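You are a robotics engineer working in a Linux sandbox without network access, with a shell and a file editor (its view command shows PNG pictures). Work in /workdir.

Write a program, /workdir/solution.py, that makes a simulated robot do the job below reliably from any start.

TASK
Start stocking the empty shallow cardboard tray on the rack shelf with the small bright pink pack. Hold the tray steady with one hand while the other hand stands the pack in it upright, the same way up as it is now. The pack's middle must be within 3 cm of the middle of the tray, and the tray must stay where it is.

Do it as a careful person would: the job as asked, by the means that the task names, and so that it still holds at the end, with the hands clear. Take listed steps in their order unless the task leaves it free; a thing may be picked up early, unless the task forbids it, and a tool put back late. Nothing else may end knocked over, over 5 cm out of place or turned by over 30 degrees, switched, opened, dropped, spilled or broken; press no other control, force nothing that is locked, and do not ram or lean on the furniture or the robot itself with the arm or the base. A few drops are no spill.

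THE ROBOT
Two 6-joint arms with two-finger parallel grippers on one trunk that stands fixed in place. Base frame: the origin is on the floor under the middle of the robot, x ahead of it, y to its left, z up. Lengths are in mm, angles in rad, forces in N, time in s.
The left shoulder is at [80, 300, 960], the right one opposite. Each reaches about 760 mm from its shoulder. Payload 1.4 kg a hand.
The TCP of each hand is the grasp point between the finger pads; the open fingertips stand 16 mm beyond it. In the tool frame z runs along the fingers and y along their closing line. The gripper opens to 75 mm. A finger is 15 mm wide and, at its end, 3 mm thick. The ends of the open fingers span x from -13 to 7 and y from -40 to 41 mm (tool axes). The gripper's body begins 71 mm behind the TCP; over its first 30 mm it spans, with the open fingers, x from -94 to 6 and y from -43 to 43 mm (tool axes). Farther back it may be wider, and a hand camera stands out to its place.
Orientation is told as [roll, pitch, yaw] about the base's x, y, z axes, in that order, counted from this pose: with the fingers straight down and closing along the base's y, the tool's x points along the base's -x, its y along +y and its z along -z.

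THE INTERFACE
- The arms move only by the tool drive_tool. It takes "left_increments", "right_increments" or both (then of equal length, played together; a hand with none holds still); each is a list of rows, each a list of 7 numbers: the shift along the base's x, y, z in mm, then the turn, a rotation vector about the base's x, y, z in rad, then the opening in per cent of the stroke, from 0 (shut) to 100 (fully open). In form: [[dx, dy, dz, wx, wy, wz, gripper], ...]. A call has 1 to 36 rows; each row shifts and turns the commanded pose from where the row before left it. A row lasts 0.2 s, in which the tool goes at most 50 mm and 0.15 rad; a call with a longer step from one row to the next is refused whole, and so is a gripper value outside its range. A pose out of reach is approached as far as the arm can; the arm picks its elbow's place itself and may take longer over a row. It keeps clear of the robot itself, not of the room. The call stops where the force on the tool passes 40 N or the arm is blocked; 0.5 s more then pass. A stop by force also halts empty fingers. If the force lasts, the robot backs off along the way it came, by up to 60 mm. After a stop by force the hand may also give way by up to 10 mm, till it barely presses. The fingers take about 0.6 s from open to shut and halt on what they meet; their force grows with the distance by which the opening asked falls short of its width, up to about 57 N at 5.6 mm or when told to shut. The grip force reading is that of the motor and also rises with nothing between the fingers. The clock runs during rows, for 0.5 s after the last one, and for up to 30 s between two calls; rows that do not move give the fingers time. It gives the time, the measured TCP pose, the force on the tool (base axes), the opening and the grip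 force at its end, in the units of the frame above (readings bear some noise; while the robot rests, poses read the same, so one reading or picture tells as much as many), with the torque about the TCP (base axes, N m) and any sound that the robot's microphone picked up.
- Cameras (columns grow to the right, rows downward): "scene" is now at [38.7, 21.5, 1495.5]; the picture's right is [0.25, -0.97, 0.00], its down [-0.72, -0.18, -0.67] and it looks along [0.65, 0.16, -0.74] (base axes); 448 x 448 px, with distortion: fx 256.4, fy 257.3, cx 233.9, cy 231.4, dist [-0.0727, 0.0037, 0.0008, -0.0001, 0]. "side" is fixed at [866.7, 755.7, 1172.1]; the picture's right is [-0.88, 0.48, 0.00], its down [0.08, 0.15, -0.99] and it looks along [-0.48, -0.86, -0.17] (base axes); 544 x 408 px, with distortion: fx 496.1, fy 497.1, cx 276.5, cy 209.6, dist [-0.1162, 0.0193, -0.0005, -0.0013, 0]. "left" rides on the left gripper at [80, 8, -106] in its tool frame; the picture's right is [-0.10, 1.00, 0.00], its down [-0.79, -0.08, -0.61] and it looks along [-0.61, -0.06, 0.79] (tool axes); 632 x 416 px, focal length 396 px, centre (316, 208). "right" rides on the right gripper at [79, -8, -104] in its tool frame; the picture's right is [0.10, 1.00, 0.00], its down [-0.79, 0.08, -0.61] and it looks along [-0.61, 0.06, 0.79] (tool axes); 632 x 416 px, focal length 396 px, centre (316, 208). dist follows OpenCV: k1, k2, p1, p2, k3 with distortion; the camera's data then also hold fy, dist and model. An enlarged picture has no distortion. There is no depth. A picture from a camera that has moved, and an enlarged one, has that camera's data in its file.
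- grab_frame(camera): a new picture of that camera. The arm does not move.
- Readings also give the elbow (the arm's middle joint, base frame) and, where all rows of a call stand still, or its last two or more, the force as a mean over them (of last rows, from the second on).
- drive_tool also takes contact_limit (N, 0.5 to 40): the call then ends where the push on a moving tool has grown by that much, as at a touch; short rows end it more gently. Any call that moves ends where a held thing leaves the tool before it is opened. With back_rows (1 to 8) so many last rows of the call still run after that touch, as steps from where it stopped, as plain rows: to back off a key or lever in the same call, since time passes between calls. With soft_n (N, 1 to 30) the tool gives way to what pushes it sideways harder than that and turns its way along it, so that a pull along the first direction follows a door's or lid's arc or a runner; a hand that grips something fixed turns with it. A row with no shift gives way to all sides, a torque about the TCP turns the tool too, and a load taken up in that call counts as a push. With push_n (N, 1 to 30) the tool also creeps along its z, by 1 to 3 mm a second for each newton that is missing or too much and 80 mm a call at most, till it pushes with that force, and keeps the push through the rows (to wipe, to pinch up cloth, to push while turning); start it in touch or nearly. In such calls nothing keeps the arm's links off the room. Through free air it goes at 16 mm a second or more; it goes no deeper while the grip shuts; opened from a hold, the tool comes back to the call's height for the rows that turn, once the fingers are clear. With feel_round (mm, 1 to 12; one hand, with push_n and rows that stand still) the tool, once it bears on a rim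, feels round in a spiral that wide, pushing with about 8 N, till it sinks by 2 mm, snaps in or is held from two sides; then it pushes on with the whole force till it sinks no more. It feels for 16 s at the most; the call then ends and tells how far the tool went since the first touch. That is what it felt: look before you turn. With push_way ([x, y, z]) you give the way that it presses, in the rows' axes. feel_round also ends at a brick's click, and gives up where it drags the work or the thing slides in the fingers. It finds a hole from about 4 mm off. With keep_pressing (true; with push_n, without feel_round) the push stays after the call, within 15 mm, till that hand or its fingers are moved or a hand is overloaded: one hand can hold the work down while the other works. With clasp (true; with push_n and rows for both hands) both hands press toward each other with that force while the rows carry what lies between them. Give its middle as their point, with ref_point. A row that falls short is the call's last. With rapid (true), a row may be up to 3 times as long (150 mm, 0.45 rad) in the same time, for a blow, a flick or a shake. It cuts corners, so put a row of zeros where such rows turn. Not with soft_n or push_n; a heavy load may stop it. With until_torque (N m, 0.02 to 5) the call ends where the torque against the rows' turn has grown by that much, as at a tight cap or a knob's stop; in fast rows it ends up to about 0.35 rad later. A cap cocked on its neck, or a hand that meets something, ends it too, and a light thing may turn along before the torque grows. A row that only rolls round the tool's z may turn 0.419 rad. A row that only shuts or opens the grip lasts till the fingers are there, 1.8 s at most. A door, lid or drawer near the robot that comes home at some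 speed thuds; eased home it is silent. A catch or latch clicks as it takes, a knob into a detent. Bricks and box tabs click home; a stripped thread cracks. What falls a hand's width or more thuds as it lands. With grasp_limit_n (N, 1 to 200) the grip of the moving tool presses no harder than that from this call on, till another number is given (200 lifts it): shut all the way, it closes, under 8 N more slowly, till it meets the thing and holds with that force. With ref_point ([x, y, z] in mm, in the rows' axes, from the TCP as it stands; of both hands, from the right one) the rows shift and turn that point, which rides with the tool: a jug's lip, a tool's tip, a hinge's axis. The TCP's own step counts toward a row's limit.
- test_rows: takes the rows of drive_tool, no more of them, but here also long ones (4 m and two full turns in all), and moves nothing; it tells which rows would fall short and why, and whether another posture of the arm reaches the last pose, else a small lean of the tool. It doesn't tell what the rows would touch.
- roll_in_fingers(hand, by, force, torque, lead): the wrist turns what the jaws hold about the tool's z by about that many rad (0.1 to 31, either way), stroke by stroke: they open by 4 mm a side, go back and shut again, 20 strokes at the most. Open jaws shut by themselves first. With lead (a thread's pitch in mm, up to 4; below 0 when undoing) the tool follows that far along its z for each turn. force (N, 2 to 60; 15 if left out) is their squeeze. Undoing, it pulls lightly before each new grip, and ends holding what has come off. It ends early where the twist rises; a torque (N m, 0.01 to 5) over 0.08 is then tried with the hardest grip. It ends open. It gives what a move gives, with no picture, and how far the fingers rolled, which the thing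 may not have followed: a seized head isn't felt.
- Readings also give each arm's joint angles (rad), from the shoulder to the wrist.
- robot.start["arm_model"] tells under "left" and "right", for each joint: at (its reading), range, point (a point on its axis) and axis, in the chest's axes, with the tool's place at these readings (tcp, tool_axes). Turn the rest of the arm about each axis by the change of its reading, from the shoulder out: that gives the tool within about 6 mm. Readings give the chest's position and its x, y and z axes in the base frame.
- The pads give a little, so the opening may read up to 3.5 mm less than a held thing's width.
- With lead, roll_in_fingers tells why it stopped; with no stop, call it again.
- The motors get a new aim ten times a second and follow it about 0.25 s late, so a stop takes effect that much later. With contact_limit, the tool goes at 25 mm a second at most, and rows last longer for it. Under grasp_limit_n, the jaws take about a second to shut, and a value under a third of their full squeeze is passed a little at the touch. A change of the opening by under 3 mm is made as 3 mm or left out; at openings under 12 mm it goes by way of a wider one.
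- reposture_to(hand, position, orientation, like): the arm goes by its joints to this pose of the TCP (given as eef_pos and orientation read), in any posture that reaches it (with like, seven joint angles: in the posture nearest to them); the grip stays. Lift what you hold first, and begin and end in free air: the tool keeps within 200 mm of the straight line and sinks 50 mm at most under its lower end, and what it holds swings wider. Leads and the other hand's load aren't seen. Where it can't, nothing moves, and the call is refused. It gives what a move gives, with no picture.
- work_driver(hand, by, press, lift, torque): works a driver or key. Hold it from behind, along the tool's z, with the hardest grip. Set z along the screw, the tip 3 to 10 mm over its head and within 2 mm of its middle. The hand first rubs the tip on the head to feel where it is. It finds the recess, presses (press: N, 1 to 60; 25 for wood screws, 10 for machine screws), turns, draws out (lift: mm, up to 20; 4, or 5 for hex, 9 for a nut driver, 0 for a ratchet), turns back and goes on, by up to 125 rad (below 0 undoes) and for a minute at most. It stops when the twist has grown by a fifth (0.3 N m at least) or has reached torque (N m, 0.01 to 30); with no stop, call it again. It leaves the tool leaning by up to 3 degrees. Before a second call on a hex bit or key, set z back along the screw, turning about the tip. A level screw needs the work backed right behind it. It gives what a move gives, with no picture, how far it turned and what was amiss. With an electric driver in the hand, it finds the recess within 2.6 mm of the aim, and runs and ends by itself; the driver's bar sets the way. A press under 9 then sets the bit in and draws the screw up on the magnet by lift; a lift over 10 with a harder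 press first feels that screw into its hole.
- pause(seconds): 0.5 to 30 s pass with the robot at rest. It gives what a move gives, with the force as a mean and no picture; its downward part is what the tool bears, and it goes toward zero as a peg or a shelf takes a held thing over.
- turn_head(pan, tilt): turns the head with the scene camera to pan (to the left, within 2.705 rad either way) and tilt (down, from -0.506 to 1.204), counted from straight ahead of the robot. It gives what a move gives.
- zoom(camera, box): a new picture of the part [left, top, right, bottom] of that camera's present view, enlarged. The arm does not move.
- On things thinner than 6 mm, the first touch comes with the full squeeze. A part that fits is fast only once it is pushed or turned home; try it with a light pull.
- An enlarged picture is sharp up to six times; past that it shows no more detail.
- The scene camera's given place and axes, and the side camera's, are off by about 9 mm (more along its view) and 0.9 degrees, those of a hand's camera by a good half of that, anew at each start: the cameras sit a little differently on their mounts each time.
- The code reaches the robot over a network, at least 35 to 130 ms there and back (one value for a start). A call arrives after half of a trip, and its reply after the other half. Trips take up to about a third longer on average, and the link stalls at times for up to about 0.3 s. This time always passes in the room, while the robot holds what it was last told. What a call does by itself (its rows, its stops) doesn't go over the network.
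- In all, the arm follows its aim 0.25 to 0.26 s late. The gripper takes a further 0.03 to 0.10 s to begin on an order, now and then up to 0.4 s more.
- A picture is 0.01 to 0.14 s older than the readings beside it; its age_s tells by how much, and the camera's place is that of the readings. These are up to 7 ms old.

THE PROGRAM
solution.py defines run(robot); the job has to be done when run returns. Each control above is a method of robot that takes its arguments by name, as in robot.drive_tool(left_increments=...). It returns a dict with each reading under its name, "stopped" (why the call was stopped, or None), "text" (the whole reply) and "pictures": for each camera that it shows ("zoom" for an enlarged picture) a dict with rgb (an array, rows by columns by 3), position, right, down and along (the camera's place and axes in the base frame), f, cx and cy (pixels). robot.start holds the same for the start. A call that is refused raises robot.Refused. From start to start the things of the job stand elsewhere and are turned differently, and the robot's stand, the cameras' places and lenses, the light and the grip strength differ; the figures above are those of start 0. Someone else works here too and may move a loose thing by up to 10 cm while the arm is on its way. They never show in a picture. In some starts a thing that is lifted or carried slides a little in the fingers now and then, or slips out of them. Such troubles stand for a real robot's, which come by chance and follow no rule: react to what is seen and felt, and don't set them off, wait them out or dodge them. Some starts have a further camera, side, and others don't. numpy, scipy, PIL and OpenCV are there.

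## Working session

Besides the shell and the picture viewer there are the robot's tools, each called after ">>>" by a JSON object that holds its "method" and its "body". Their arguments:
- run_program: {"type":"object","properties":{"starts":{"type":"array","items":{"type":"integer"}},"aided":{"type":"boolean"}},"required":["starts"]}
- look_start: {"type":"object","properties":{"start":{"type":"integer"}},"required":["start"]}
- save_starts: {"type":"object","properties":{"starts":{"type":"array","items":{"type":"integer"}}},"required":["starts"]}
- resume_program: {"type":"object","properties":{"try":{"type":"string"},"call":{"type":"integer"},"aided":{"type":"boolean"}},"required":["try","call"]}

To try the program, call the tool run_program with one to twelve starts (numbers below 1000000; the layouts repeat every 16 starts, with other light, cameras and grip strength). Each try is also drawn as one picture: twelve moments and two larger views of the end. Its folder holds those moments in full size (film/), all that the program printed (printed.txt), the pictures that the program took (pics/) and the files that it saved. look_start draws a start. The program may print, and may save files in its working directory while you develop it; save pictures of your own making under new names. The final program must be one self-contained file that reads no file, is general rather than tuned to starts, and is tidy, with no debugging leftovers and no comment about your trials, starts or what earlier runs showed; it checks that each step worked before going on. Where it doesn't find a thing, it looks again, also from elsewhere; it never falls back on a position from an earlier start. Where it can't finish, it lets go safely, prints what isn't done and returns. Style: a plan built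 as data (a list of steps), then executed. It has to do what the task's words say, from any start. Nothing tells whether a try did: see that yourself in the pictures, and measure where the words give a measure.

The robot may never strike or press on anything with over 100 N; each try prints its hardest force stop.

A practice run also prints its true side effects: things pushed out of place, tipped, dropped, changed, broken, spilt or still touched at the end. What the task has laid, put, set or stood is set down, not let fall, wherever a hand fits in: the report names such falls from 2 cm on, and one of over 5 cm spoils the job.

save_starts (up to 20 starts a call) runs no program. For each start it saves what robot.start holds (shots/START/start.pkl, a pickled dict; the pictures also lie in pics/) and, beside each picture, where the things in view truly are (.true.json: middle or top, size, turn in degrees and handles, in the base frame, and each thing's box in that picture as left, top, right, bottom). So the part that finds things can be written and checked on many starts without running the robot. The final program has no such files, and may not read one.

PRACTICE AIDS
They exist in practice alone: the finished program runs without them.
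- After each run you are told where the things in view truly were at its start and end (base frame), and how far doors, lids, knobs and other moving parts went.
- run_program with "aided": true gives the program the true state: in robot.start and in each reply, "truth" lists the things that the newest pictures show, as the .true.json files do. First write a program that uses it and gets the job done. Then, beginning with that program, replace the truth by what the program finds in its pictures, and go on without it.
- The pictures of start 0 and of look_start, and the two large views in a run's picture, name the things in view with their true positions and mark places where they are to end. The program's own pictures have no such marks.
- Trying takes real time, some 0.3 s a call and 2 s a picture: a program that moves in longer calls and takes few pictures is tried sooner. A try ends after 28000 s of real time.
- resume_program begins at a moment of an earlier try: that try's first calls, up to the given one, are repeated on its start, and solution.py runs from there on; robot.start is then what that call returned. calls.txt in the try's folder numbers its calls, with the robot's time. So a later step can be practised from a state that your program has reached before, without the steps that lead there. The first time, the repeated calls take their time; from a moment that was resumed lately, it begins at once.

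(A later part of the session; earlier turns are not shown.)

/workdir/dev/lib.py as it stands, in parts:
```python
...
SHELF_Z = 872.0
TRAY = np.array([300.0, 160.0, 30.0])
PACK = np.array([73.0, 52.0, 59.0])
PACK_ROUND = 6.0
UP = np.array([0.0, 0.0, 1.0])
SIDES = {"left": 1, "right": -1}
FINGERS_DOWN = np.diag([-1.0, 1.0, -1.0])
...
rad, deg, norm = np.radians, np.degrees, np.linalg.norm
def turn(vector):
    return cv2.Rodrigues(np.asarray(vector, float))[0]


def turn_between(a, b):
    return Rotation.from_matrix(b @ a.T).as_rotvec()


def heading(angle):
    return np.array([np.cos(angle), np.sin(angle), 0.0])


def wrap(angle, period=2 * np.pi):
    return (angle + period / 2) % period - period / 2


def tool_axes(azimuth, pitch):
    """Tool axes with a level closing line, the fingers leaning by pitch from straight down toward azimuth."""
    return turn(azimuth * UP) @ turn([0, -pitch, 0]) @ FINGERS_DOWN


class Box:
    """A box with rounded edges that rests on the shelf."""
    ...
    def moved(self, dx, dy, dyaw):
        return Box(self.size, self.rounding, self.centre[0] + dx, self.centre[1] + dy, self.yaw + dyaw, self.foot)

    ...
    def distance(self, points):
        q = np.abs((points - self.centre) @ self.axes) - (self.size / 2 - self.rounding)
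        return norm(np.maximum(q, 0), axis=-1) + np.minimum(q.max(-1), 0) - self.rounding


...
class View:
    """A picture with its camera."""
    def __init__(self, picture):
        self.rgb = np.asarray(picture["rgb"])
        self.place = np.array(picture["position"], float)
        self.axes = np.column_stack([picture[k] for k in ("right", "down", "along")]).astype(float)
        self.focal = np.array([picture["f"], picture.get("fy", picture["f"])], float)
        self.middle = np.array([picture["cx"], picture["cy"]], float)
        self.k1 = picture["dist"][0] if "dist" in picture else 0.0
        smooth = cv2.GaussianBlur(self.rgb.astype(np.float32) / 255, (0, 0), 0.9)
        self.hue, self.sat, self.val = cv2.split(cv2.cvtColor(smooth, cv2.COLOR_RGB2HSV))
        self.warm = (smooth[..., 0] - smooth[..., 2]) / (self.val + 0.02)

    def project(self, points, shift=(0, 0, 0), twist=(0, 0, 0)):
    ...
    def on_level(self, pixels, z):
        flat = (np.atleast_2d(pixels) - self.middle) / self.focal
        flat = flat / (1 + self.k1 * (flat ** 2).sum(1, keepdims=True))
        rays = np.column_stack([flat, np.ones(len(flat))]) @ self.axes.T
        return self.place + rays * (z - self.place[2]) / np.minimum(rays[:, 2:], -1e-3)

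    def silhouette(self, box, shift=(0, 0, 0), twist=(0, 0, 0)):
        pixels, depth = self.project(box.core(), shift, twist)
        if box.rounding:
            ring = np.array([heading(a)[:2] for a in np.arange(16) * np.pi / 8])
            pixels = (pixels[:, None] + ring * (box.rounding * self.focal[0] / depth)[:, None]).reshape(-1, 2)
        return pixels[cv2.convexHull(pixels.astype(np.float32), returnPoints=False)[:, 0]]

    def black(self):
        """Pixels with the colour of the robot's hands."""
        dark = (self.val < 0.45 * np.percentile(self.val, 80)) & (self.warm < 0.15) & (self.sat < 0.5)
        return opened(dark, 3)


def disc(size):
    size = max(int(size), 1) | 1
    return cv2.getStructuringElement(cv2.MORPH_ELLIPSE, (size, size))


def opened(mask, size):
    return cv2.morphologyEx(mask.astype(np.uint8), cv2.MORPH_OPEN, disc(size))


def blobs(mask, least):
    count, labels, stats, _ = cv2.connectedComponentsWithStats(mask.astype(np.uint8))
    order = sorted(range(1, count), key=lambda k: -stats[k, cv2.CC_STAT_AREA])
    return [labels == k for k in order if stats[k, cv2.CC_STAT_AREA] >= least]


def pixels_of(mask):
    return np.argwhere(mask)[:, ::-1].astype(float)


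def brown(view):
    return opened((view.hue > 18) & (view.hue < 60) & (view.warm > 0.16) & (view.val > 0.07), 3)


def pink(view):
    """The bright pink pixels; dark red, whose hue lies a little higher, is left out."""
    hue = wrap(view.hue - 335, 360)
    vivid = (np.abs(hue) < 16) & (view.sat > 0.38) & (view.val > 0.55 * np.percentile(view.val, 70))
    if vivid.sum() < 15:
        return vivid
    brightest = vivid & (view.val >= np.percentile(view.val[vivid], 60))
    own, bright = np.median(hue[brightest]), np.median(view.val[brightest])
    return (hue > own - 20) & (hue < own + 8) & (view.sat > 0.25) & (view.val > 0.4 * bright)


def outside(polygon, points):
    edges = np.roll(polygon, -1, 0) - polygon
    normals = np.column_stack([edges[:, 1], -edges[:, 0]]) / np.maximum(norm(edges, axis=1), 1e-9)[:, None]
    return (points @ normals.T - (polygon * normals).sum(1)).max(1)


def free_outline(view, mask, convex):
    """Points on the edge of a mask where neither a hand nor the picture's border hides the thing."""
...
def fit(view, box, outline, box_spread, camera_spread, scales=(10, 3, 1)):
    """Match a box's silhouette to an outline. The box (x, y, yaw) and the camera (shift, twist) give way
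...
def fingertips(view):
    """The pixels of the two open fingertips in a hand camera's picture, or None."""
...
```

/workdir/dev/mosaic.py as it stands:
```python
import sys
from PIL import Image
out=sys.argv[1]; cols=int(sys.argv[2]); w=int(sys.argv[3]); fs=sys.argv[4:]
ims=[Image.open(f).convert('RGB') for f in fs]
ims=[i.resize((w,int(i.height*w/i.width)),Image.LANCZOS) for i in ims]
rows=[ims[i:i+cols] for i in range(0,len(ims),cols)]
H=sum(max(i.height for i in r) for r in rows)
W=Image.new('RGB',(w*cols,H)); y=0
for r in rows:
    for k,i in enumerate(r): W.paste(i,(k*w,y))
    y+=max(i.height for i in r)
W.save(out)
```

View /workdir/dev/m.png

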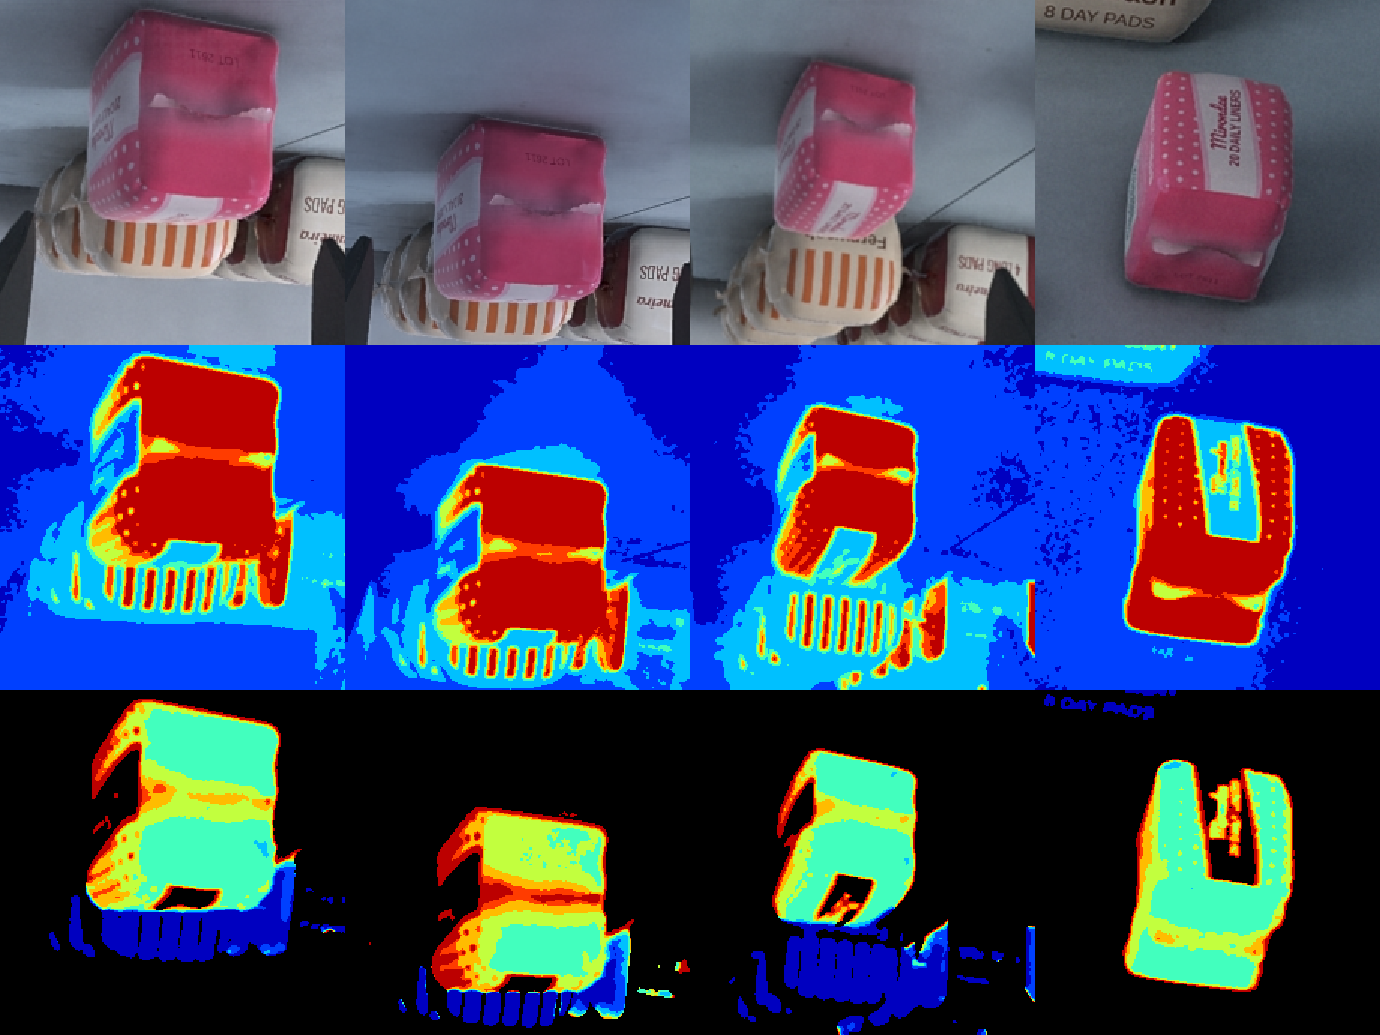

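```bash
cd /workdir/dev; python3 - <<'E'
s=open('lib.py').read()
s=s.replace('''        self.warm = (smooth[..., 0] - smooth[..., 2]) / (self.val + 0.02)
''','''        red, green, blue = cv2.split(smooth)
        self.warm = (red - blue) / (self.val + 0.02)
        self.redness = (red - green) / (red + green + 0.03)
        self.purple = (blue - green) / np.maximum(red - green, 0.01)
''')
a=s.index('def pink(view)'); b=s.index('def outside(')
s=s[:a]+'''def vivid_pink(view):
    return (view.redness > 0.2) & (view.purple > 0.2) & (view.purple < 0.8) & (view.val > 0.55 * np.percentile(view.val, 70))


def pack_mask(view, near):
    """The pack's pixels within the region near. Dark red, which is less purple and less bright, is left out."""
    seed = vivid_pink(view) & near
    if seed.sum() < 60:
        return None
    seed &= view.val >= np.percentile(view.val[seed], 60)
    own, bright = np.median(view.purple[seed]), np.median(view.val[seed])
    mask = near & (view.redness > 0.06) & (view.purple > own - 0.12) & (view.val > 0.25 * bright)
    parts = [blob for blob in blobs(opened(mask, 5), 30) if (blob & seed).sum() > 0.02 * seed.sum()]
    if not parts:
        return None
    return mask & (cv2.dilate(np.any(parts, 0).astype(np.uint8), disc(5)) > 0)


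'''+s[b:]
s=s.replace('''    def black(self):''','''    def around(self, box, margin):
        """The region of the picture within margin (mm) of a box."""
        grown = Box(box.size + 2 * margin, box.rounding + margin, *box.centre[:2], box.yaw, box.foot - margin)
        polygon = np.clip(self.silhouette(grown), -5000, 5000).astype(np.int32)
        return cv2.fillConvexPoly(np.zeros(self.val.shape, np.uint8), polygon, 1) > 0

    def black(self):''')
s+='''

# ---------------------------------------------------------------- the arms
TIPS = np.array([[6.0, -38.5, 16.0], [6.0, 38.5, 16.0]])
SETTLE_ROWS = 2


class Hand:
    """One arm. Poses are (TCP, tool axes) in the shelf's frame: the readings plus what the camera found them off by."""

    def __init__(self, robot, name):
        self.robot, self.name, self.side = robot, name, SIDES[name]
        self.base = np.array([60.0, 300.0 * self.side, 960.0])
        self.shift, self.twist = np.zeros(3), np.eye(3)
        self.note(robot.start)
        self.command = self.read
        self.grip = 100
        view = View(robot.start["pictures"][name])
        self.told_mount = self.read[1].T @ (view.place - self.read[0]), self.read[1].T @ view.axes
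        self.mount = self.told_mount[0]

    def note(self, reply):
        self.reply = reply
        axes = Rotation.from_euler("xyz", reply[self.name + "_orientation"]).as_matrix() @ FINGERS_DOWN
        self.read = np.array(reply[self.name + "_eef_pos"], float), axes
        self.opening = reply[self.name + "_opening"]

    @property
    def pose(self):
        return self.read[0] + self.shift, self.read[1] @ self.twist

    def as_read(self, pose):
        return pose[0] - self.shift, pose[1] @ self.twist.T

    def drive(self, poses, step=35.0, rest=SETTLE_ROWS, **options):
        """Send the commanded pose through poses given as they would read."""
        rows, at = [], self.command
        for pose in poses:
            shift, spin = pose[0] - at[0], turn_between(at[1], pose[1])
            count = int(max(norm(shift) / step, norm(spin) / (step * 0.0035))) + 1
            rows += [[*map(float, shift / count), *map(float, spin / count), self.grip]] * count
            at = pose
        rows += [[0, 0, 0, 0, 0, 0, self.grip]] * rest
        for first in range(0, len(rows), 36):
            reply = self.robot.drive_tool(**{self.name + "_increments": rows[first:first + 36]}, **options)
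            self.note(reply)
            if reply["stopped"] or "out of reach" in reply["text"]:
                self.command = self.read
                return False
        self.command = at
        return True

    def go(self, *poses, **options):
        return self.drive([self.as_read(pose) for pose in poses], **options)

    def settle(self, pose, within=1.5, tries=4):
        """Make up for the joints' friction until the hand reads as being at pose."""
        place, axes = self.as_read(pose)
        for _ in range(tries):
            shift, spin = place - self.read[0], turn_between(self.read[1], axes)
            if norm(shift) < within and norm(spin) < within * 0.006:
                break
            if not self.drive([(self.command[0] + 0.9 * shift, turn(0.9 * spin) @ self.command[1])], rest=1):
                break
        return norm(place - self.read[0])

    def set_grip(self, grip, **options):
        self.grip = grip
        return self.drive([self.command], rest=3, **options)

    def look(self):
        """A picture from the hand's camera, placed by all that is known of the hand."""
        view = View(self.robot.grab_frame(camera=self.name)["pictures"][self.name])
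        axes = view.axes @ self.told_mount[1].T
        self.read = view.place - axes @ self.told_mount[0], axes
        return self.placed(view)

    def placed(self, view):
        place, axes = self.pose
        view.place, view.axes = place + axes @ self.mount, axes @ self.told_mount[1]
        return view

    def find_mount(self, view):
        """Find the camera's place on the hand from where it sees the open fingertips."""
        seen = fingertips(view)
        if seen is None:
            return False

        def residuals(offset):
            local = (TIPS - self.told_mount[0] - offset) @ self.told_mount[1]
            return np.concatenate([(view.middle + view.focal * local[:, :2] / local[:, 2:] - seen).ravel(), offset / 5])

        best = least_squares(residuals, np.zeros(3))
        if np.abs(best.fun[:4]).max() > 4 or norm(best.x) > 20:
            return False
        self.mount = self.told_mount[0] + best.x
        self.placed(view)
        return True

    def correct(self, view, shift, twist):
        """Take over that the camera was found shifted and twisted from its place in view."""
        axes = turn(twist) @ self.pose[1]
        self.shift = view.place + shift - axes @ self.mount - self.read[0]
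        self.twist = self.read[1].T @ axes

    def bearing(self, point):
        return np.arctan2(*(point - self.base)[1::-1])
'''
open('lib.py','w').write(s)
E
cat > exp_common.py <<'E'

import pickle
LOG=[]
def log(*a):
    print(*a,file=open('log.txt','a'))
def true_things(robot):
    r=robot.zoom(camera='scene',box=[100,100,350,350]); T={t['name']:t for t in r['truth']}
    return T
def true_box(t,size,rd): return Box(size,rd,*t['centre'][:2],rad(t['yaw']))
def tp(robot,hand=None):
    T={t['name']:t for t in (robot.grab_frame(camera=hand.name)['truth'] if hand else [])}
    if 'liner pack' not in T: T=true_things(robot)
    t=T.get('liner pack'); return t and (t['centre'],t['yaw'],t['tilt'])
def ready(robot,h,tray):
    p,R=h.pose; h.go((np.array([p[0],p[1],1020]),R))
    az=h.bearing(tray.centre); d=norm((tray.centre-h.base)[:2])
    h.go((h.base*[1,1,0]+heading(az)*max(d-150,250)+UP*1015,tool_axes(az,rad(25))))
    v=h.look(); ok=h.find_mount(v)
    m=blobs(brown(v)&v.around(tray,50),500)[0]; o,share=free_outline(v,m,False)
    b,sh,tw,q=fit(v,tray,o,[0,0,0],[15,15,15,*rad([3,3,3])],scales=(40,12,4,1)); h.correct(v,sh,tw)
    log(h.name,'mount',ok,(h.mount-h.told_mount[0]).round(1),'shift',h.shift.round(1),'twist',deg(turn_between(np.eye(3),h.twist)).round(1),round(q,2))
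def see_pack(h,pack):
    v=h.look(); m=pack_mask(v,v.around(pack,40)); o,share=free_outline(v,m,True)
    b,sh,tw,q=fit(v,pack,o,[0,0,0],[10,10,10,*rad([.7,.7,.7])],scales=(30,8,2)); h.correct(v,sh,tw)
    log(h.name,'pack shift',h.shift.round(1),'twist',deg(turn_between(np.eye(3),h.twist)).round(1),round(q,2),round(share,2))
def gs(h,pose,**k):
    ok=h.go(pose,**k); e0=(h.pose[0]-pose[0]).round(1); e=h.settle(pose); log('  move',ok,e0,round(e,1),h.reply['stopped'],h.reply[h.name+'_ft_force'],(h.command[0]-h.read[0]).round(1))
E
cat > exp1.py <<'E'
def run(robot):
    T={t['name']:t for t in robot.start['truth']}
    tray=true_box(T['cardboard tray'],TRAY,0); pack=true_box(T['liner pack'],PACK,PACK_ROUND)
    h=Hand(robot,'right' if pack.centre[1]<0 else 'left'); ready(robot,h,tray)
    for mis,hh in ((0,42),(20,42),(30,42),(38,42),(45,42)):
        t=tp(robot,h); pack=Box(PACK,PACK_ROUND,*t[0][:2],rad(t[1]))
        az0=h.bearing(pack.centre); off=wrap(pack.yaw-az0,np.pi); az=az0+off-np.sign(off)*rad(mis)
        R=tool_axes(az,rad(50)); u=heading(az); back=0 if mis<25 else 10 if mis<35 else 20
        # middle of the part of the pack that gets between the fingers
        g=np.array([[x,y,0] for x in np.linspace(-36,36,25) for y in np.linspace(-26,26,19)])@pack.axes.T; g=g[pack.distance(g+pack.centre)<0.1]
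        side=heading(az+np.pi/2); l=(g@side)[g@u<16-back]; mid=(l.max()+l.min())/2
        G=pack.centre*[1,1,0]-back*u+mid*side+UP*(SHELF_Z+hh)
        gs(h,(G-u*90+UP*40,R)); see_pack(h,pack)
        gs(h,(G-u*60+UP*15,R)); see_pack(h,pack); gs(h,(G-u*60+UP*15,R))
        gs(h,(G,R),step=12); a=tp(robot,h); robot.zoom(camera='side',box=[40,160,300,360])
        h.set_grip(0,grasp_limit_n=12); b=tp(robot,h); robot.zoom(camera='side',box=[40,160,300,360])
        o=(h.opening,h.reply[h.name+'_grasp_force'])
        h.set_grip(100); gs(h,(G-u*70+UP*30,R),step=15); c=tp(robot,h)
        print('mis',mis,'az',round(deg(az)),'width',round(l.max()-l.min()),t,a,b,o,c)
E
cat lib.py exp_common.py exp1.py > ../solution.py
```

```text
(no output)
```

>>> {"method": "run_program", "body": {"starts": [13], "aided": true}}

```text
start 13: the program crashed; ended at 26 s after 24 calls; force stops 0; side effects: floor liner is still touched; picture: runs/006_start13/film.png
truly, at the start (base frame, mm): cardboard tray middle [525.0, 88.0, 887.0], turned 89.0 degrees; liner pack middle [664.0, -133.0, 902.0], turned -179.0 degrees; delivery tray top [525.0, 88.0, 876.0], turned 89.0 degrees; black flask flip lid middle [444.0, -404.0, 532.0], turned to 0.5 degrees (shut 0.0, open 125.0); black flask lock ring middle [413.0, -379.0, 511.0], turned to 0.0 degrees (shut 0.0, open 120.0); black flask button middle [414.0, -380.0, 504.0], slid to -0.0 (shut 0.0, open 3.0); black flask head middle [443.0, -403.0, 504.0], turned -128.0 degrees; green flask flip lid middle [442.0, -508.0, 527.0], turned to 0.6 degrees (shut 0.0, open 125.0); green flask lock ring middle [412.0, -491.0, 507.0], turned to 0.0 degrees (shut 0.0, open 120.0); green flask button middle [413.0, -491.0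, 500.0], slid to -0.0 (shut 0.0, open 3.0)
truly, at the end (base frame, mm): cardboard tray middle [525.0, 88.0, 887.0], turned 89.0 degrees; liner pack middle [664.0, -131.0, 902.0]; delivery tray top [525.0, 88.0, 876.0], turned 89.0 degrees; day pad pack middle [810.0, -70.0, 914.0], turned -87.0 degrees; day pad pack middle [881.0, -76.0, 913.0], turned -88.0 degrees; long pad pack middle [809.0, 73.0, 913.0], turned -92.0 degrees; long pad pack middle [864.0, 72.0, 913.0], turned -93.0 degrees; day pad pack middle [950.0, -77.0, 913.0], turned -89.0 degrees; long pad pack middle [919.0, 77.0, 913.0], turned -93.0 degrees; day pad pack middle [1021.0, -71.0, 913.0], turned -88.0 degrees; long pad pack middle [974.0, 72.0, 913.0], turned -93.0 degrees; bench scale tare button middle [869.0, -440.0, 891.0], slid to -0.0 (shut 0.0, open 2.0); bench scale middle [955.0, -385.0, 881.0], turned -90.0 degrees; long pad pack middle [1029.0, 80.0, 913.0], turned -92.0 degrees; night pad pack middle [825.0, 267.0, 912.0], turned -87.0 degrees; night pad pack middle [891.0, 260.0, 912.0], turned -89.0 degrees
truly, parts that move: black flask flip lid turns from 0 (shut) to 125 (open) degrees: 0.5 at the start, 0.5 to 0.5 on the way, 0.5 at the end; black flask lock ring turns from 0 (shut) to 120 (open) degrees: 0 at the start, 0 to 0 on the way, 0 at the end; black flask button slides from 0 (shut) to 3 (open) mm: -0 at the start, -0 to -0 on the way, -0 at the end; green flask flip lid turns from 0 (shut) to 125 (open) degrees: 0.6 at the start, 0.6 to 0.6 on the way, 0.6 at the end; green flask lock ring turns from 0 (shut) to 120 (open) degrees: 0 at the start, 0 to 0 on the way, 0 at the end; green flask button slides from 0 (shut) to 3 (open) mm: -0 at the start, -0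 to -0 on the way, -0 at the end; bench scale tare button slides from 0 (shut) to 2 (open) mm: -0 at the start, -0 to -0 on the way, -0 at the end
Traceback (most recent call last):
  File "solution.py", line 354, in run
    h.set_grip(0,grasp_limit_n=12); b=tp(robot,h); robot.zoom(camera='side',box=[40,160,300,360])
                                      ~~^^^^^^^^^
  File "solution.py", line 324, in tp
    t=T.get('liner pack'); return t and (t['centre'],t['yaw'],t['tilt'])
                                                     ~^^^^^^^
KeyError: 'yaw'
```

```bash
cd /workdir/dev; cat ../runs/006_start13/log.txt; sed -i "s/(t\['centre'\],t\['yaw'\],t\['tilt'\])/(t['centre'],t.get('yaw'),t.get('tilt'))/" exp_common.py; cat lib.py exp_common.py exp1.py > ../solution.py
```

```text
right mount True [-4.4 -1.2  5.4] shift [ -4.5 -10.8  -0.6] twist [0.7 1.3 0.2] 0.98
  move True [0.1 3.7 5.7] 1.1 None [-4.8, -2.4, -0.4] [ 0.6 -3.  -4.4]
right pack shift [-5.  -1.2 -6.2] twist [ 0.6  1.8 -0. ] 0.98 0.81
  move True [-4.7  0.2  0.1] 1.4 None [-5.1, -1.2, -0.7] [ 0.2 -1.5 -4. ]
right pack shift [-5.6 -2.1 -6.5] twist [ 0.8  2.4 -0.3] 0.93 0.82
  move True [ 0.3  0.6 -1.5] 1.9 None [4.8, 2.1, 0.1] [-1.1  0.2  6.2]
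  move True [-0.9  0.8  6.4] 0.4 None [-6.6, -1.2, -0.5] [ 1.  -0.7 -5.4]
```

>>> {"method": "run_program", "body": {"starts": [13], "aided": true}}

```text
start 13: the program crashed; ended at 32 s after 30 calls; force stops 0; side effects: none; picture: runs/007_start13/film.png
truly, at the start (base frame, mm): cardboard tray middle [525.0, 88.0, 887.0], turned 89.0 degrees; liner pack middle [664.0, -133.0, 902.0], turned -179.0 degrees; delivery tray top [525.0, 88.0, 876.0], turned 89.0 degrees; black flask flip lid middle [444.0, -404.0, 532.0], turned to 0.5 degrees (shut 0.0, open 125.0); black flask lock ring middle [413.0, -379.0, 511.0], turned to 0.0 degrees (shut 0.0, open 120.0); black flask button middle [414.0, -380.0, 504.0], slid to -0.0 (shut 0.0, open 3.0); black flask head middle [443.0, -403.0, 504.0], turned -128.0 degrees; green flask flip lid middle [442.0, -508.0, 527.0], turned to 0.6 degrees (shut 0.0, open 125.0); green flask lock ring middle [412.0, -491.0, 507.0], turned to 0.0 degrees (shut 0.0, open 120.0); green flask button middle [413.0, -491.0, 500.0], slid to -0.0 (shut 0.0, open 3.0)
truly, at the end (base frame, mm): cardboard tray middle [525.0, 88.0, 887.0], turned 89.0 degrees; liner pack middle [664.0, -132.0, 903.0]; delivery tray top [525.0, 88.0, 876.0], turned 89.0 degrees; day pad pack middle [810.0, -70.0, 914.0], turned -87.0 degrees; day pad pack middle [881.0, -76.0, 913.0], turned -88.0 degrees; long pad pack middle [809.0, 73.0, 913.0], turned -92.0 degrees; long pad pack middle [864.0, 72.0, 913.0], turned -93.0 degrees; day pad pack middle [950.0, -77.0, 913.0], turned -89.0 degrees; long pad pack middle [919.0, 77.0, 913.0], turned -93.0 degrees; bench scale tare button middle [869.0, -440.0, 891.0],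 slid to -0.0 (shut 0.0, open 2.0); day pad pack middle [1021.0, -71.0, 913.0], turned -88.0 degrees; long pad pack middle [974.0, 72.0, 913.0], turned -93.0 degrees; bench scale middle [955.0, -385.0, 881.0], turned -90.0 degrees
truly, parts that move: black flask flip lid turns from 0 (shut) to 125 (open) degrees: 0.5 at the start, 0.5 to 0.5 on the way, 0.5 at the end; black flask lock ring turns from 0 (shut) to 120 (open) degrees: 0 at the start, 0 to 0 on the way, 0 at the end; black flask button slides from 0 (shut) to 3 (open) mm: -0 at the start, -0 to -0 on the way, -0 at the end; green flask flip lid turns from 0 (shut) to 125 (open) degrees: 0.6 at the start, 0.6 to 0.6 on the way, 0.6 at the end; green flask lock ring turns from 0 (shut) to 120 (open) degrees: 0 at the start, 0 to 0 on the way, 0 at the end; green flask button slides from 0 (shut) to 3 (open) mm: -0 at the start, -0 to -0 on the way, -0 at the end; bench scale tare button slides from 0 (shut) to 2 (open) mm: -0 at the start, -0 to -0 on the way, -0 at the end
mis 0 az 1 width 52 ([664.0, -133.0, 902.0], -179.0, 0) ([664.0, -133.0, 902.0], -179.0, 0) ([663.0, -132.0, 903.0], None, None) (32.4, 7.3) ([664.0, -132.0, 903.0], None, None)
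AttributeError: 'NoneType' object has no attribute 'radians'

The above exception was the direct cause of the following exception:

Traceback (most recent call last):
  File "solution.py", line 344, in run
    t=tp(robot,h); pack=Box(PACK,PACK_ROUND,*t[0][:2],rad(t[1]))
                                                      ~~~^^^^^^
TypeError: loop of ufunc does not support argument 0 of type NoneType which has no callable radians method
```

```bash
cd /workdir; p=runs/007_start13/pics; cat runs/007_start13/calls.txt | tail -14 | tr '\n' ';'; python3 dev/mosaic.py dev/m.png 3 500 $(ls $p/*.png | grep -v 000_ | tail -6)
```

```text
17 17.3 s drive_tool;18 18.2 s drive_tool;19 20.4 s drive_tool;20 21.4 s drive_tool;21 21.4 s grab_frame;22 21.5 s zoom;23 26.2 s drive_tool;24 26.3 s grab_frame;25 26.3 s zoom;26 28.5 s drive_tool;27 30.7 s drive_tool;28 31.7 s drive_tool;29 31.7 s grab_frame;30 31.8 s grab_frame;
```

View /workdir/dev/m.png

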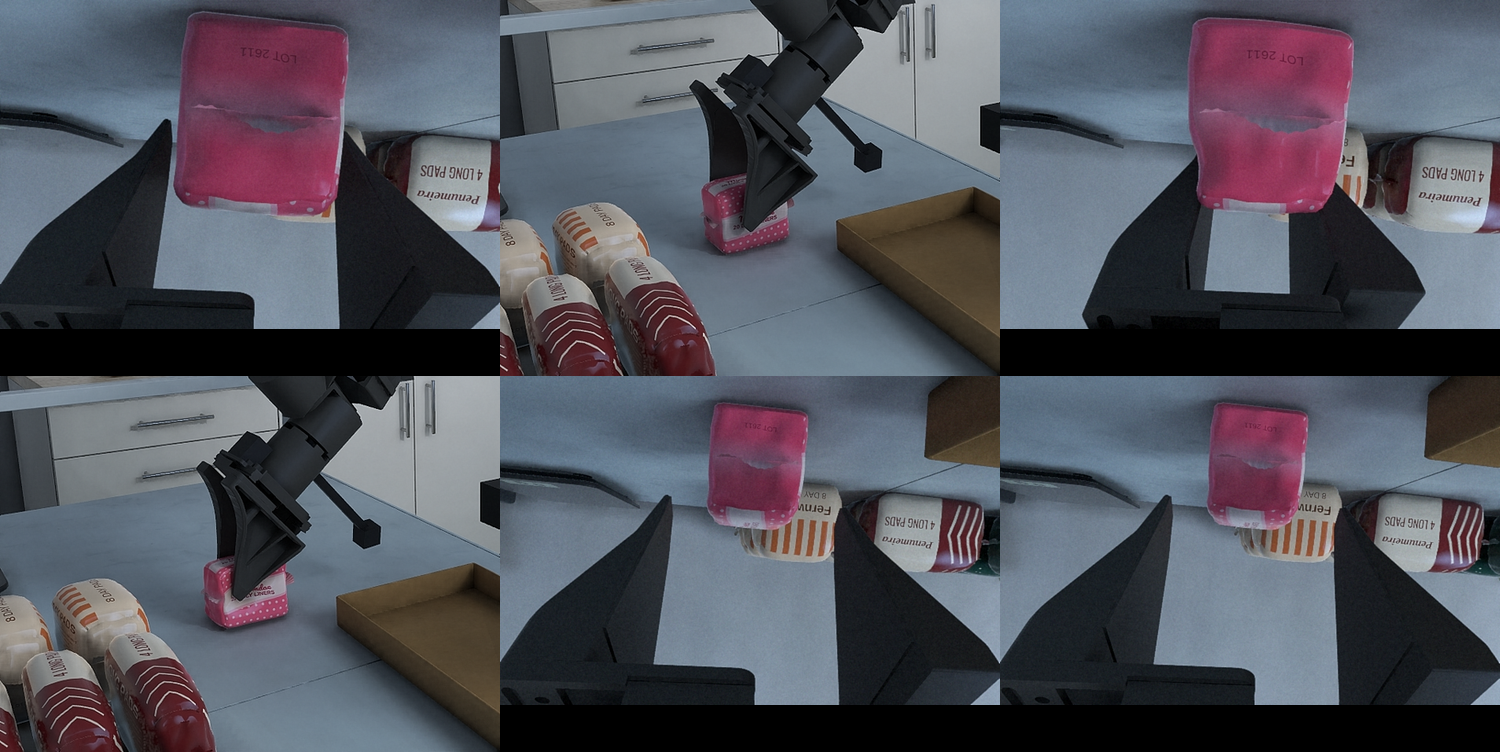

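```bash
cd /workdir
cd dev; cat >> lib.py <<'E'


# ---------------------------------------------------------------- the scene camera
class Eye:
    """The head camera. Its height and tilt are put right by the tray, which lies level and whose size is known."""

    def __init__(self, robot):
        self.robot = robot
        self.shift, self.twist = np.zeros(3), np.zeros(3)

    def placed(self, picture):
        view = View(picture)
        view.place, view.axes = view.place + self.shift, turn(self.twist) @ view.axes
        return view

    def wide(self):
        return self.placed(self.robot.grab_frame(camera="scene")["pictures"]["scene"])

    def close(self, wide, box, margin):
        pixels = pixels_of(wide.around(box, margin))
        low, high, limit = pixels.min(0), pixels.max(0), np.array(wide.val.shape[::-1])
        half = min(max((high - low).max() / 2, 38), limit.min() / 2)
        middle = np.clip((low + high) / 2, half, limit - half)
        corners = [int(v) for v in (*(middle - half), *(middle + half))]
        return self.placed(self.robot.zoom(camera="scene", box=corners)["pictures"]["zoom"])

    def find_tray(self, wide, calibrate=False):
        best, best_match = None, 0.6
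        for blob in blobs(brown(wide), 600)[:8]:
            spots = wide.on_level(pixels_of(blob), SHELF_Z + TRAY[2] / 2)[:, :2]
            (x, y), sides, angle = cv2.minAreaRect(spots.astype(np.float32))
            if not (250 < x < 1000 and abs(y) < 650 and 150 < max(sides) < 450):
                continue
            outline, _ = free_outline(wide, blob, False)
            for yaw in rad(angle) + np.array([0, np.pi / 2]) if len(outline) > 30 else []:
                box = fit(wide, Box(TRAY, 0, x, y, yaw), outline, [60, 60, 0.4], np.zeros(6), (8, 2))[0]
                match = overlap(wide, box, blob)
                if match > best_match:
                    best, best_match = box, match
        if best is None:
            return None
        view = self.close(wide, best, 20)
        camera = [3, 3, 10, *rad([0.6, 0.6, 0])] if calibrate else np.zeros(6)
        found = tray_in(view, best, [20, 20, 0.1], camera, (8, 3, 1))
        if found is None:
            return None
        self.shift, self.twist = self.shift + found[1], self.twist + found[2]
        return found[0]

    def find_pack(self, wide):
        candidates = blobs(cv2.dilate(opened(vivid_pink(wide), 1) & (wide.purple > 0.3), disc(5)), 80)
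        for blob in candidates[:4]:
            x, y, _ = wide.on_level(pixels_of(blob).mean(0), SHELF_Z + PACK[2] / 2)[0]
            if not (250 < x < 1100 and abs(y) < 700):
                continue
            guess = Box(PACK, PACK_ROUND, x, y, 0)
            view = self.close(wide, guess, 30)
            mask = pack_mask(view, view.around(guess, 30))
            if mask is None:
                continue
            outline, share = free_outline(view, mask, True)
            if share < 0.6:
                continue
            fits = [fit(view, guess.moved(0, 0, yaw), outline, [30, 30, 0.5], np.zeros(6), (10, 2.5))
                    for yaw in np.arange(6) * np.pi / 6]
            box, _, _, met = max(fits, key=lambda found: found[3])
            self.dbg = view, outline, sorted((round(f[3], 2), round(deg(wrap(f[0].yaw, np.pi)))) for f in fits)
            if met > 0.55:
                return box
        return None


def overlap(view, box, mask):
    model = view.around(box, 0) & ((view.black() == 0) | mask)
    return (model & mask).sum() / max((model | mask).sum(), 1)


def tray_in(view, tray, box_spread, camera_spread, scales):
    """The tray's silhouette matched to the picture, or None where it does not match."""
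    parts = blobs(brown(view) & view.around(tray, 40), 1000)
    if not parts:
        return None
    outline, _ = free_outline(view, parts[0], False)
    if len(outline) < 50:
        return None
    found = fit(view, tray, outline, box_spread, camera_spread, scales)
    return found if found[3] > 0.6 else None
E
cat > exp2.py <<'E'
def run(robot):
    T={t['name']:t for t in robot.start['truth']}
    tray0=true_box(T['cardboard tray'],TRAY,0); pack0=true_box(T['liner pack'],PACK,PACK_ROUND)
    for n in SIDES:
        h=Hand(robot,n); p,R=h.pose
        h.go((np.array([p[0],p[1],max(p[2],1000)]),R),(np.array([240,460*h.side,1030]),tool_axes(h.side*rad(42),0)))
    robot.turn_head(pan=0,tilt=0.9)
    e=Eye(robot); tray=e.find_tray(e.wide(),True); pack=e.find_pack(e.wide())
    d=lambda a,b: ((a.centre-b.centre)[:2].round(1).tolist(),round(deg(wrap(a.yaw-b.yaw,np.pi)),1)) if a else None
    log('tray',d(tray,tray0),'pack',d(pack,pack0),e.shift.round(0),deg(e.twist).round(1),e.dbg[2][-3:])
    v=e.dbg[0]; im=v.rgb.copy(); cv2.polylines(im,[v.silhouette(pack).round().astype(np.int32)],True,(0,255,0))
    for x in e.dbg[1].astype(int): im[x[1],x[0]]=(255,255,0)
    cv2.imwrite('fit.png',im[100:350,100:350,::-1])
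E
cat lib.py exp_common.py exp2.py > ../solution.py
```

```text
(no output)
```

>>> {"method": "run_program", "body": {"starts": [3,4,5,6,9,10,12,14], "aided": true}}

```text
start 3: the program ran to its end; ended at 8 s after 7 calls; force stops 0; side effects: none; picture: runs/008_start3/film.png
truly, at the start (base frame, mm): cardboard tray middle [443.0, 13.0, 887.0], turned 73.0 degrees; liner pack middle [630.0, -51.0, 902.0], turned 144.0 degrees; delivery tray top [443.0, 13.0, 876.0], turned 73.0 degrees; black flask flip lid middle [444.0, -404.0, 532.0], turned to 0.5 degrees (shut 0.0, open 125.0); black flask lock ring middle [413.0, -379.0, 511.0], turned to 0.0 degrees (shut 0.0, open 120.0); black flask button middle [414.0, -380.0, 504.0], slid to -0.0 (shut 0.0, open 3.0); black flask head middle [443.0, -403.0, 504.0], turned -128.0 degrees; green flask flip lid middle [442.0, -508.0, 527.0], turned to 0.6 degrees (shut 0.0, open 125.0); green flask lock ring middle [412.0, -491.0, 507.0], turned to 0.0 degrees (shut 0.0, open 120.0); green flask button middle [413.0, -491.0, 500.0], slid to -0.0 (shut 0.0, open 3.0)
truly, at the end (base frame, mm): cardboard tray middle [443.0, 13.0, 887.0], turned 73.0 degrees; liner pack middle [630.0, -51.0, 902.0], turned 144.0 degrees; delivery tray top [443.0, 13.0, 876.0], turned 73.0 degrees
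truly, parts that move: black flask flip lid turns from 0 (shut) to 125 (open) degrees: 0.5 at the start, 0.5 to 0.5 on the way, 0.5 at the end; black flask lock ring turns from 0 (shut) to 120 (open) degrees: 0 at the start, 0 to 0 on the way, 0 at the end; black flask button slides from 0 (shut) to 3 (open) mm: -0 at the start, -0 to -0 on the way, -0 at the end; green flask flip lid turns from 0 (shut) to 125 (open) degrees: 0.6 at the start, 0.6 to 0.6 on the way, 0.6 at the end; green flask lock ring turns from 0 (shut) to 120 (open) degrees: 0 at the start, 0 to 0 on the way, 0 at the end; green flask button slides from 0 (shut) to 3 (open) mm: -0 at the start, -0 to -0 on the way, -0 at the end

start 4: the program ran to its end; ended at 7 s after 7 calls; force stops 0; side effects: none; picture: runs/008_start4/film.png
truly, at the start (base frame, mm): cardboard tray middle [441.0, 58.0, 887.0], turned -174.0 degrees; liner pack middle [669.0, 38.0, 902.0], turned -82.0 degrees; delivery tray top [441.0, 58.0, 876.0], turned -174.0 degrees
truly, at the end (base frame, mm): cardboard tray middle [441.0, 58.0, 887.0], turned -174.0 degrees; liner pack middle [669.0, 38.0, 902.0], turned -82.0 degrees; delivery tray top [441.0, 58.0, 876.0], turned -174.0 degrees

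start 5: the program ran to its end; ended at 8 s after 7 calls; force stops 0; side effects: none; picture: runs/008_start5/film.png
truly, at the start (base frame, mm): cardboard tray middle [479.0, 18.0, 887.0], turned 156.0 degrees; liner pack middle [717.0, -39.0, 902.0], turned -9.0 degrees; delivery tray top [479.0, 18.0, 876.0], turned 156.0 degrees; black flask flip lid middle [444.0, -454.0, 532.0], turned to 0.5 degrees (shut 0.0, open 125.0); black flask lock ring middle [413.0, -429.0, 511.0], turned to 0.0 degrees (shut 0.0, open 120.0); black flask button middle [414.0, -430.0, 504.0], slid to -0.0 (shut 0.0, open 3.0); black flask head middle [443.0, -453.0, 504.0], turned -128.0 degrees
truly, at the end (base frame, mm): cardboard tray middle [479.0, 18.0, 887.0], turned 156.0 degrees; liner pack middle [717.0, -39.0, 902.0], turned -9.0 degrees; delivery tray top [479.0, 18.0, 876.0], turned 156.0 degrees
truly, parts that move: black flask flip lid turns from 0 (shut) to 125 (open) degrees: 0.5 at the start, 0.5 to 0.5 on the way, 0.5 at the end; black flask lock ring turns from 0 (shut) to 120 (open) degrees: 0 at the start, 0 to 0 on the way, 0 at the end; black flask button slides from 0 (shut) to 3 (open) mm: -0 at the start, -0 to -0 on the way, -0 at the end

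start 6: the program ran to its end; ended at 9 s after 7 calls; force stops 0; side effects: none; picture: runs/008_start6/film.png
truly, at the start (base frame, mm): cardboard tray middle [487.0, -61.0, 887.0], turned -90.0 degrees; liner pack middle [653.0, -79.0, 902.0], turned 82.0 degrees; delivery tray top [487.0, -61.0, 876.0], turned -90.0 degrees; black flask flip lid middle [444.0, -454.0, 532.0], turned to 0.5 degrees (shut 0.0, open 125.0); black flask lock ring middle [413.0, -429.0, 511.0], turned to 0.0 degrees (shut 0.0, open 120.0); black flask button middle [414.0, -430.0, 504.0], slid to -0.0 (shut 0.0, open 3.0); black flask head middle [443.0, -453.0, 504.0], turned -128.0 degrees
truly, at the end (base frame, mm): cardboard tray middle [487.0, -61.0, 887.0], turned -90.0 degrees; liner pack middle [653.0, -79.0, 902.0], turned 82.0 degrees; delivery tray top [487.0, -61.0, 876.0], turned -90.0 degrees
truly, parts that move: black flask flip lid turns from 0 (shut) to 125 (open) degrees: 0.5 at the start, 0.5 to 0.5 on the way, 0.5 at the end; black flask lock ring turns from 0 (shut) to 120 (open) degrees: 0 at the start, 0 to 0 on the way, 0 at the end; black flask button slides from 0 (shut) to 3 (open) mm: -0 at the start, -0 to -0 on the way, -0 at the end

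start 9: the program ran to its end; ended at 8 s after 8 calls; force stops 0; side effects: none; picture: runs/008_start9/film.png
truly, at the start (base frame, mm): cardboard tray middle [443.0, 21.0, 887.0], turned 92.0 degrees; liner pack middle [667.0, 51.0, 902.0], turned -103.0 degrees; delivery tray top [443.0, 21.0, 876.0], turned 92.0 degrees; black flask flip lid middle [444.0, -404.0, 532.0], turned to 0.5 degrees (shut 0.0, open 125.0); black flask lock ring middle [413.0, -379.0, 511.0], turned to 0.0 degrees (shut 0.0, open 120.0); black flask button middle [414.0, -380.0, 504.0], slid to -0.0 (shut 0.0, open 3.0); black flask head middle [443.0, -403.0, 504.0], turned -128.0 degrees; green flask flip lid middle [442.0, -508.0, 527.0], turned to 0.6 degrees (shut 0.0, open 125.0); green flask lock ring middle [412.0, -491.0, 507.0], turned to 0.0 degrees (shut 0.0, open 120.0); green flask button middle [413.0, -491.0, 500.0], slid to -0.0 (shut 0.0, open 3.0)
truly, at the end (base frame, mm): cardboard tray middle [443.0, 21.0, 887.0], turned 92.0 degrees; liner pack middle [667.0, 51.0, 902.0], turned -103.0 degrees; delivery tray top [443.0, 21.0, 876.0], turned 92.0 degrees
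truly, parts that move: black flask flip lid turns from 0 (shut) to 125 (open) degrees: 0.5 at the start, 0.5 to 0.5 on the way, 0.5 at the end; black flask lock ring turns from 0 (shut) to 120 (open) degrees: 0 at the start, 0 to 0 on the way, 0 at the end; black flask button slides from 0 (shut) to 3 (open) mm: -0 at the start, -0 to -0 on the way, -0 at the end; green flask flip lid turns from 0 (shut) to 125 (open) degrees: 0.6 at the start, 0.6 to 0.6 on the way, 0.6 at the end; green flask lock ring turns from 0 (shut) to 120 (open) degrees: 0 at the start, 0 to 0 on the way, 0 at the end; green flask button slides from 0 (shut) to 3 (open) mm: -0 at the start, -0 to -0 on the way, -0 at the end

start 10: the program ran to its end; ended at 9 s after 7 calls; force stops 0; side effects: none; picture: runs/008_start10/film.png
truly, at the start (base frame, mm): cardboard tray middle [452.0, 12.0, 887.0], turned 106.0 degrees; liner pack middle [694.0, -60.0, 902.0], turned 145.0 degrees; delivery tray top [452.0, 12.0, 876.0], turned 106.0 degrees; black flask flip lid middle [444.0, -354.0, 532.0], turned to 0.5 degrees (shut 0.0, open 125.0); black flask lock ring middle [413.0, -329.0, 511.0], turned to 0.0 degrees (shut 0.0, open 120.0); black flask button middle [414.0, -330.0, 504.0], slid to -0.0 (shut 0.0, open 3.0); black flask head middle [443.0, -353.0, 504.0], turned -128.0 degrees; green flask flip lid middle [442.0, -458.0, 527.0], turned to 0.6 degrees (shut 0.0, open 125.0); green flask lock ring middle [412.0, -441.0, 507.0], turned to 0.0 degrees (shut 0.0, open 120.0); green flask button middle [413.0, -441.0, 500.0], slid to -0.0 (shut 0.0, open 3.0); green flask head middle [442.0, -458.0, 500.0], turned -120.0 degrees
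truly, at the end (base frame, mm): cardboard tray middle [452.0, 12.0, 887.0], turned 106.0 degrees; liner pack middle [694.0, -60.0, 902.0], turned 145.0 degrees; delivery tray top [452.0, 12.0, 876.0], turned 106.0 degrees
truly, parts that move: black flask flip lid turns from 0 (shut) to 125 (open) degrees: 0.5 at the start, 0.5 to 0.5 on the way, 0.5 at the end; black flask lock ring turns from 0 (shut) to 120 (open) degrees: 0 at the start, 0 to 0 on the way, 0 at the end; black flask button slides from 0 (shut) to 3 (open) mm: -0 at the start, -0 to -0 on the way, -0 at the end; green flask flip lid turns from 0 (shut) to 125 (open) degrees: 0.6 at the start, 0.6 to 0.6 on the way, 0.6 at the end; green flask lock ring turns from 0 (shut) to 120 (open) degrees: 0 at the start, 0 to 0 on the way, 0 at the end; green flask button slides from 0 (shut) to 3 (open) mm: -0 at the start, -0 to -0 on the way, -0 at the end

start 12: the program ran to its end; ended at 8 s after 7 calls; force stops 0; side effects: none; picture: runs/008_start12/film.png
truly, at the start (base frame, mm): cardboard tray middle [485.0, 31.0, 887.0], turned 102.0 degrees; liner pack middle [754.0, -93.0, 902.0], turned -134.0 degrees; delivery tray top [485.0, 31.0, 876.0], turned 102.0 degrees; black flask flip lid middle [494.0, -404.0, 532.0], turned to 0.5 degrees (shut 0.0, open 125.0); black flask lock ring middle [463.0, -379.0, 511.0], turned to 0.0 degrees (shut 0.0, open 120.0); black flask button middle [464.0, -380.0, 504.0], slid to -0.0 (shut 0.0, open 3.0); black flask head middle [493.0, -403.0, 504.0], turned -128.0 degrees
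truly, at the end (base frame, mm): cardboard tray middle [485.0, 31.0, 887.0], turned 102.0 degrees; liner pack middle [754.0, -93.0, 902.0], turned -134.0 degrees; delivery tray top [485.0, 31.0, 876.0], turned 102.0 degrees
truly, parts that move: black flask flip lid turns from 0 (shut) to 125 (open) degrees: 0.5 at the start, 0.5 to 0.5 on the way, 0.5 at the end; black flask lock ring turns from 0 (shut) to 120 (open) degrees: 0 at the start, 0 to 0 on the way, 0 at the end; black flask button slides from 0 (shut) to 3 (open) mm: -0 at the start, -0 to -0 on the way, -0 at the end

start 14: the program ran to its end; ended at 7 s after 7 calls; force stops 0; side effects: none; picture: runs/008_start14/film.png
truly, at the start (base frame, mm): cardboard tray middle [425.0, -175.0, 887.0], turned 92.0 degrees; liner pack middle [595.0, -125.0, 902.0], turned -29.0 degrees; delivery tray top [425.0, -175.0, 876.0], turned 92.0 degrees; black flask flip lid middle [394.0, -404.0, 532.0], turned to 0.5 degrees (shut 0.0, open 125.0); black flask lock ring middle [363.0, -379.0, 511.0], turned to 0.0 degrees (shut 0.0, open 120.0); black flask button middle [364.0, -380.0, 504.0], slid to -0.0 (shut 0.0, open 3.0); green flask flip lid middle [392.0, -508.0, 527.0], turned to 0.6 degrees (shut 0.0, open 125.0); black flask head middle [393.0, -403.0, 504.0], turned -128.0 degrees; green flask lock ring middle [362.0, -491.0, 507.0], turned to 0.0 degrees (shut 0.0, open 120.0); green flask button middle [363.0, -491.0, 500.0], slid to -0.0 (shut 0.0, open 3.0); green flask head middle [392.0, -508.0, 500.0], turned -120.0 degrees
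truly, at the end (base frame, mm): cardboard tray middle [425.0, -175.0, 887.0], turned 92.0 degrees; liner pack middle [595.0, -125.0, 902.0], turned -29.0 degrees; delivery tray top [425.0, -175.0, 876.0], turned 92.0 degrees
truly, parts that move: black flask flip lid turns from 0 (shut) to 125 (open) degrees: 0.5 at the start, 0.5 to 0.5 on the way, 0.5 at the end; black flask lock ring turns from 0 (shut) to 120 (open) degrees: 0 at the start, 0 to 0 on the way, 0 at the end; black flask button slides from 0 (shut) to 3 (open) mm: -0 at the start, -0 to -0 on the way, -0 at the end; green flask flip lid turns from 0 (shut) to 125 (open) degrees: 0.6 at the start, 0.6 to 0.6 on the way, 0.6 at the end; green flask lock ring turns from 0 (shut) to 120 (open) degrees: 0 at the start, 0 to 0 on the way, 0 at the end; green flask button slides from 0 (shut) to 3 (open) mm: -0 at the start, -0 to -0 on the way, -0 at the end
```

```bash
cd /workdir; for s in 3 4 5 6 9 10 12 14; do cat runs/008_start$s/log.txt; done; python3 dev/mosaic.py dev/m.png 4 300 runs/008_start{3,4,5,6,9,10,12,14}/fit.png
```

```text
tray ([-2.6, -7.2], np.float64(-0.4)) pack ([-2.0, -8.7], np.float64(0.8)) [-0.  0.  3.] [-0.5 -0.9  0. ] [(np.float64(0.63), 81), (np.float64(0.97), -35), (np.float64(0.97), -35)]
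tray ([0.2, 5.5], np.float64(0.8)) pack ([1.5, 8.0], np.float64(5.1)) [-0. -0. 13.] [ 0.4 -0.8  0. ] [(np.float64(0.84), -77), (np.float64(0.84), -77), (np.float64(0.84), -77)]
tray ([5.8, 17.1], np.float64(1.2)) pack ([10.8, 21.1], np.float64(1.9)) [-0. -0. 15.] [ 0.1 -0.2  0. ] [(np.float64(0.98), -7), (np.float64(0.98), -7), (np.float64(0.98), -7)]
tray ([4.7, 3.5], np.float64(0.2)) pack ([8.1, 5.2], np.float64(-9.4)) [-0. -0. -0.] [ 0.2 -0.3  0. ] [(np.float64(0.8), 72), (np.float64(0.8), 72), (np.float64(0.8), 73)]
tray ([10.0, 2.5], np.float64(-0.4)) pack ([14.7, 1.1], np.float64(-1.4)) [-0. -0. -0.] [-0.  -0.7  0. ] [(np.float64(0.89), 75), (np.float64(0.89), 76), (np.float64(0.89), 76)]
tray ([8.6, 14.0], np.float64(-0.2)) pack ([13.5, 14.1], np.float64(2.1)) [-0. -0. -9.] [ 0.4 -0.7  0. ] [(np.float64(0.61), 82), (np.float64(0.96), -33), (np.float64(0.96), -33)]
tray ([4.7, 10.1], np.float64(0.0)) pack ([6.8, 7.8], np.float64(-1.5)) [-0. -0. -3.] [ 0.3 -1.5  0. ] [(np.float64(0.91), 44), (np.float64(0.91), 44), (np.float64(0.91), 45)]
tray ([12.1, 10.0], np.float64(1.6)) pack ([14.2, 13.1], np.float64(2.0)) [  0.  -0. -10.] [ 0.6 -0.4  0. ] [(np.float64(0.97), -27), (np.float64(0.97), -27), (np.float64(0.97), -27)]
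```

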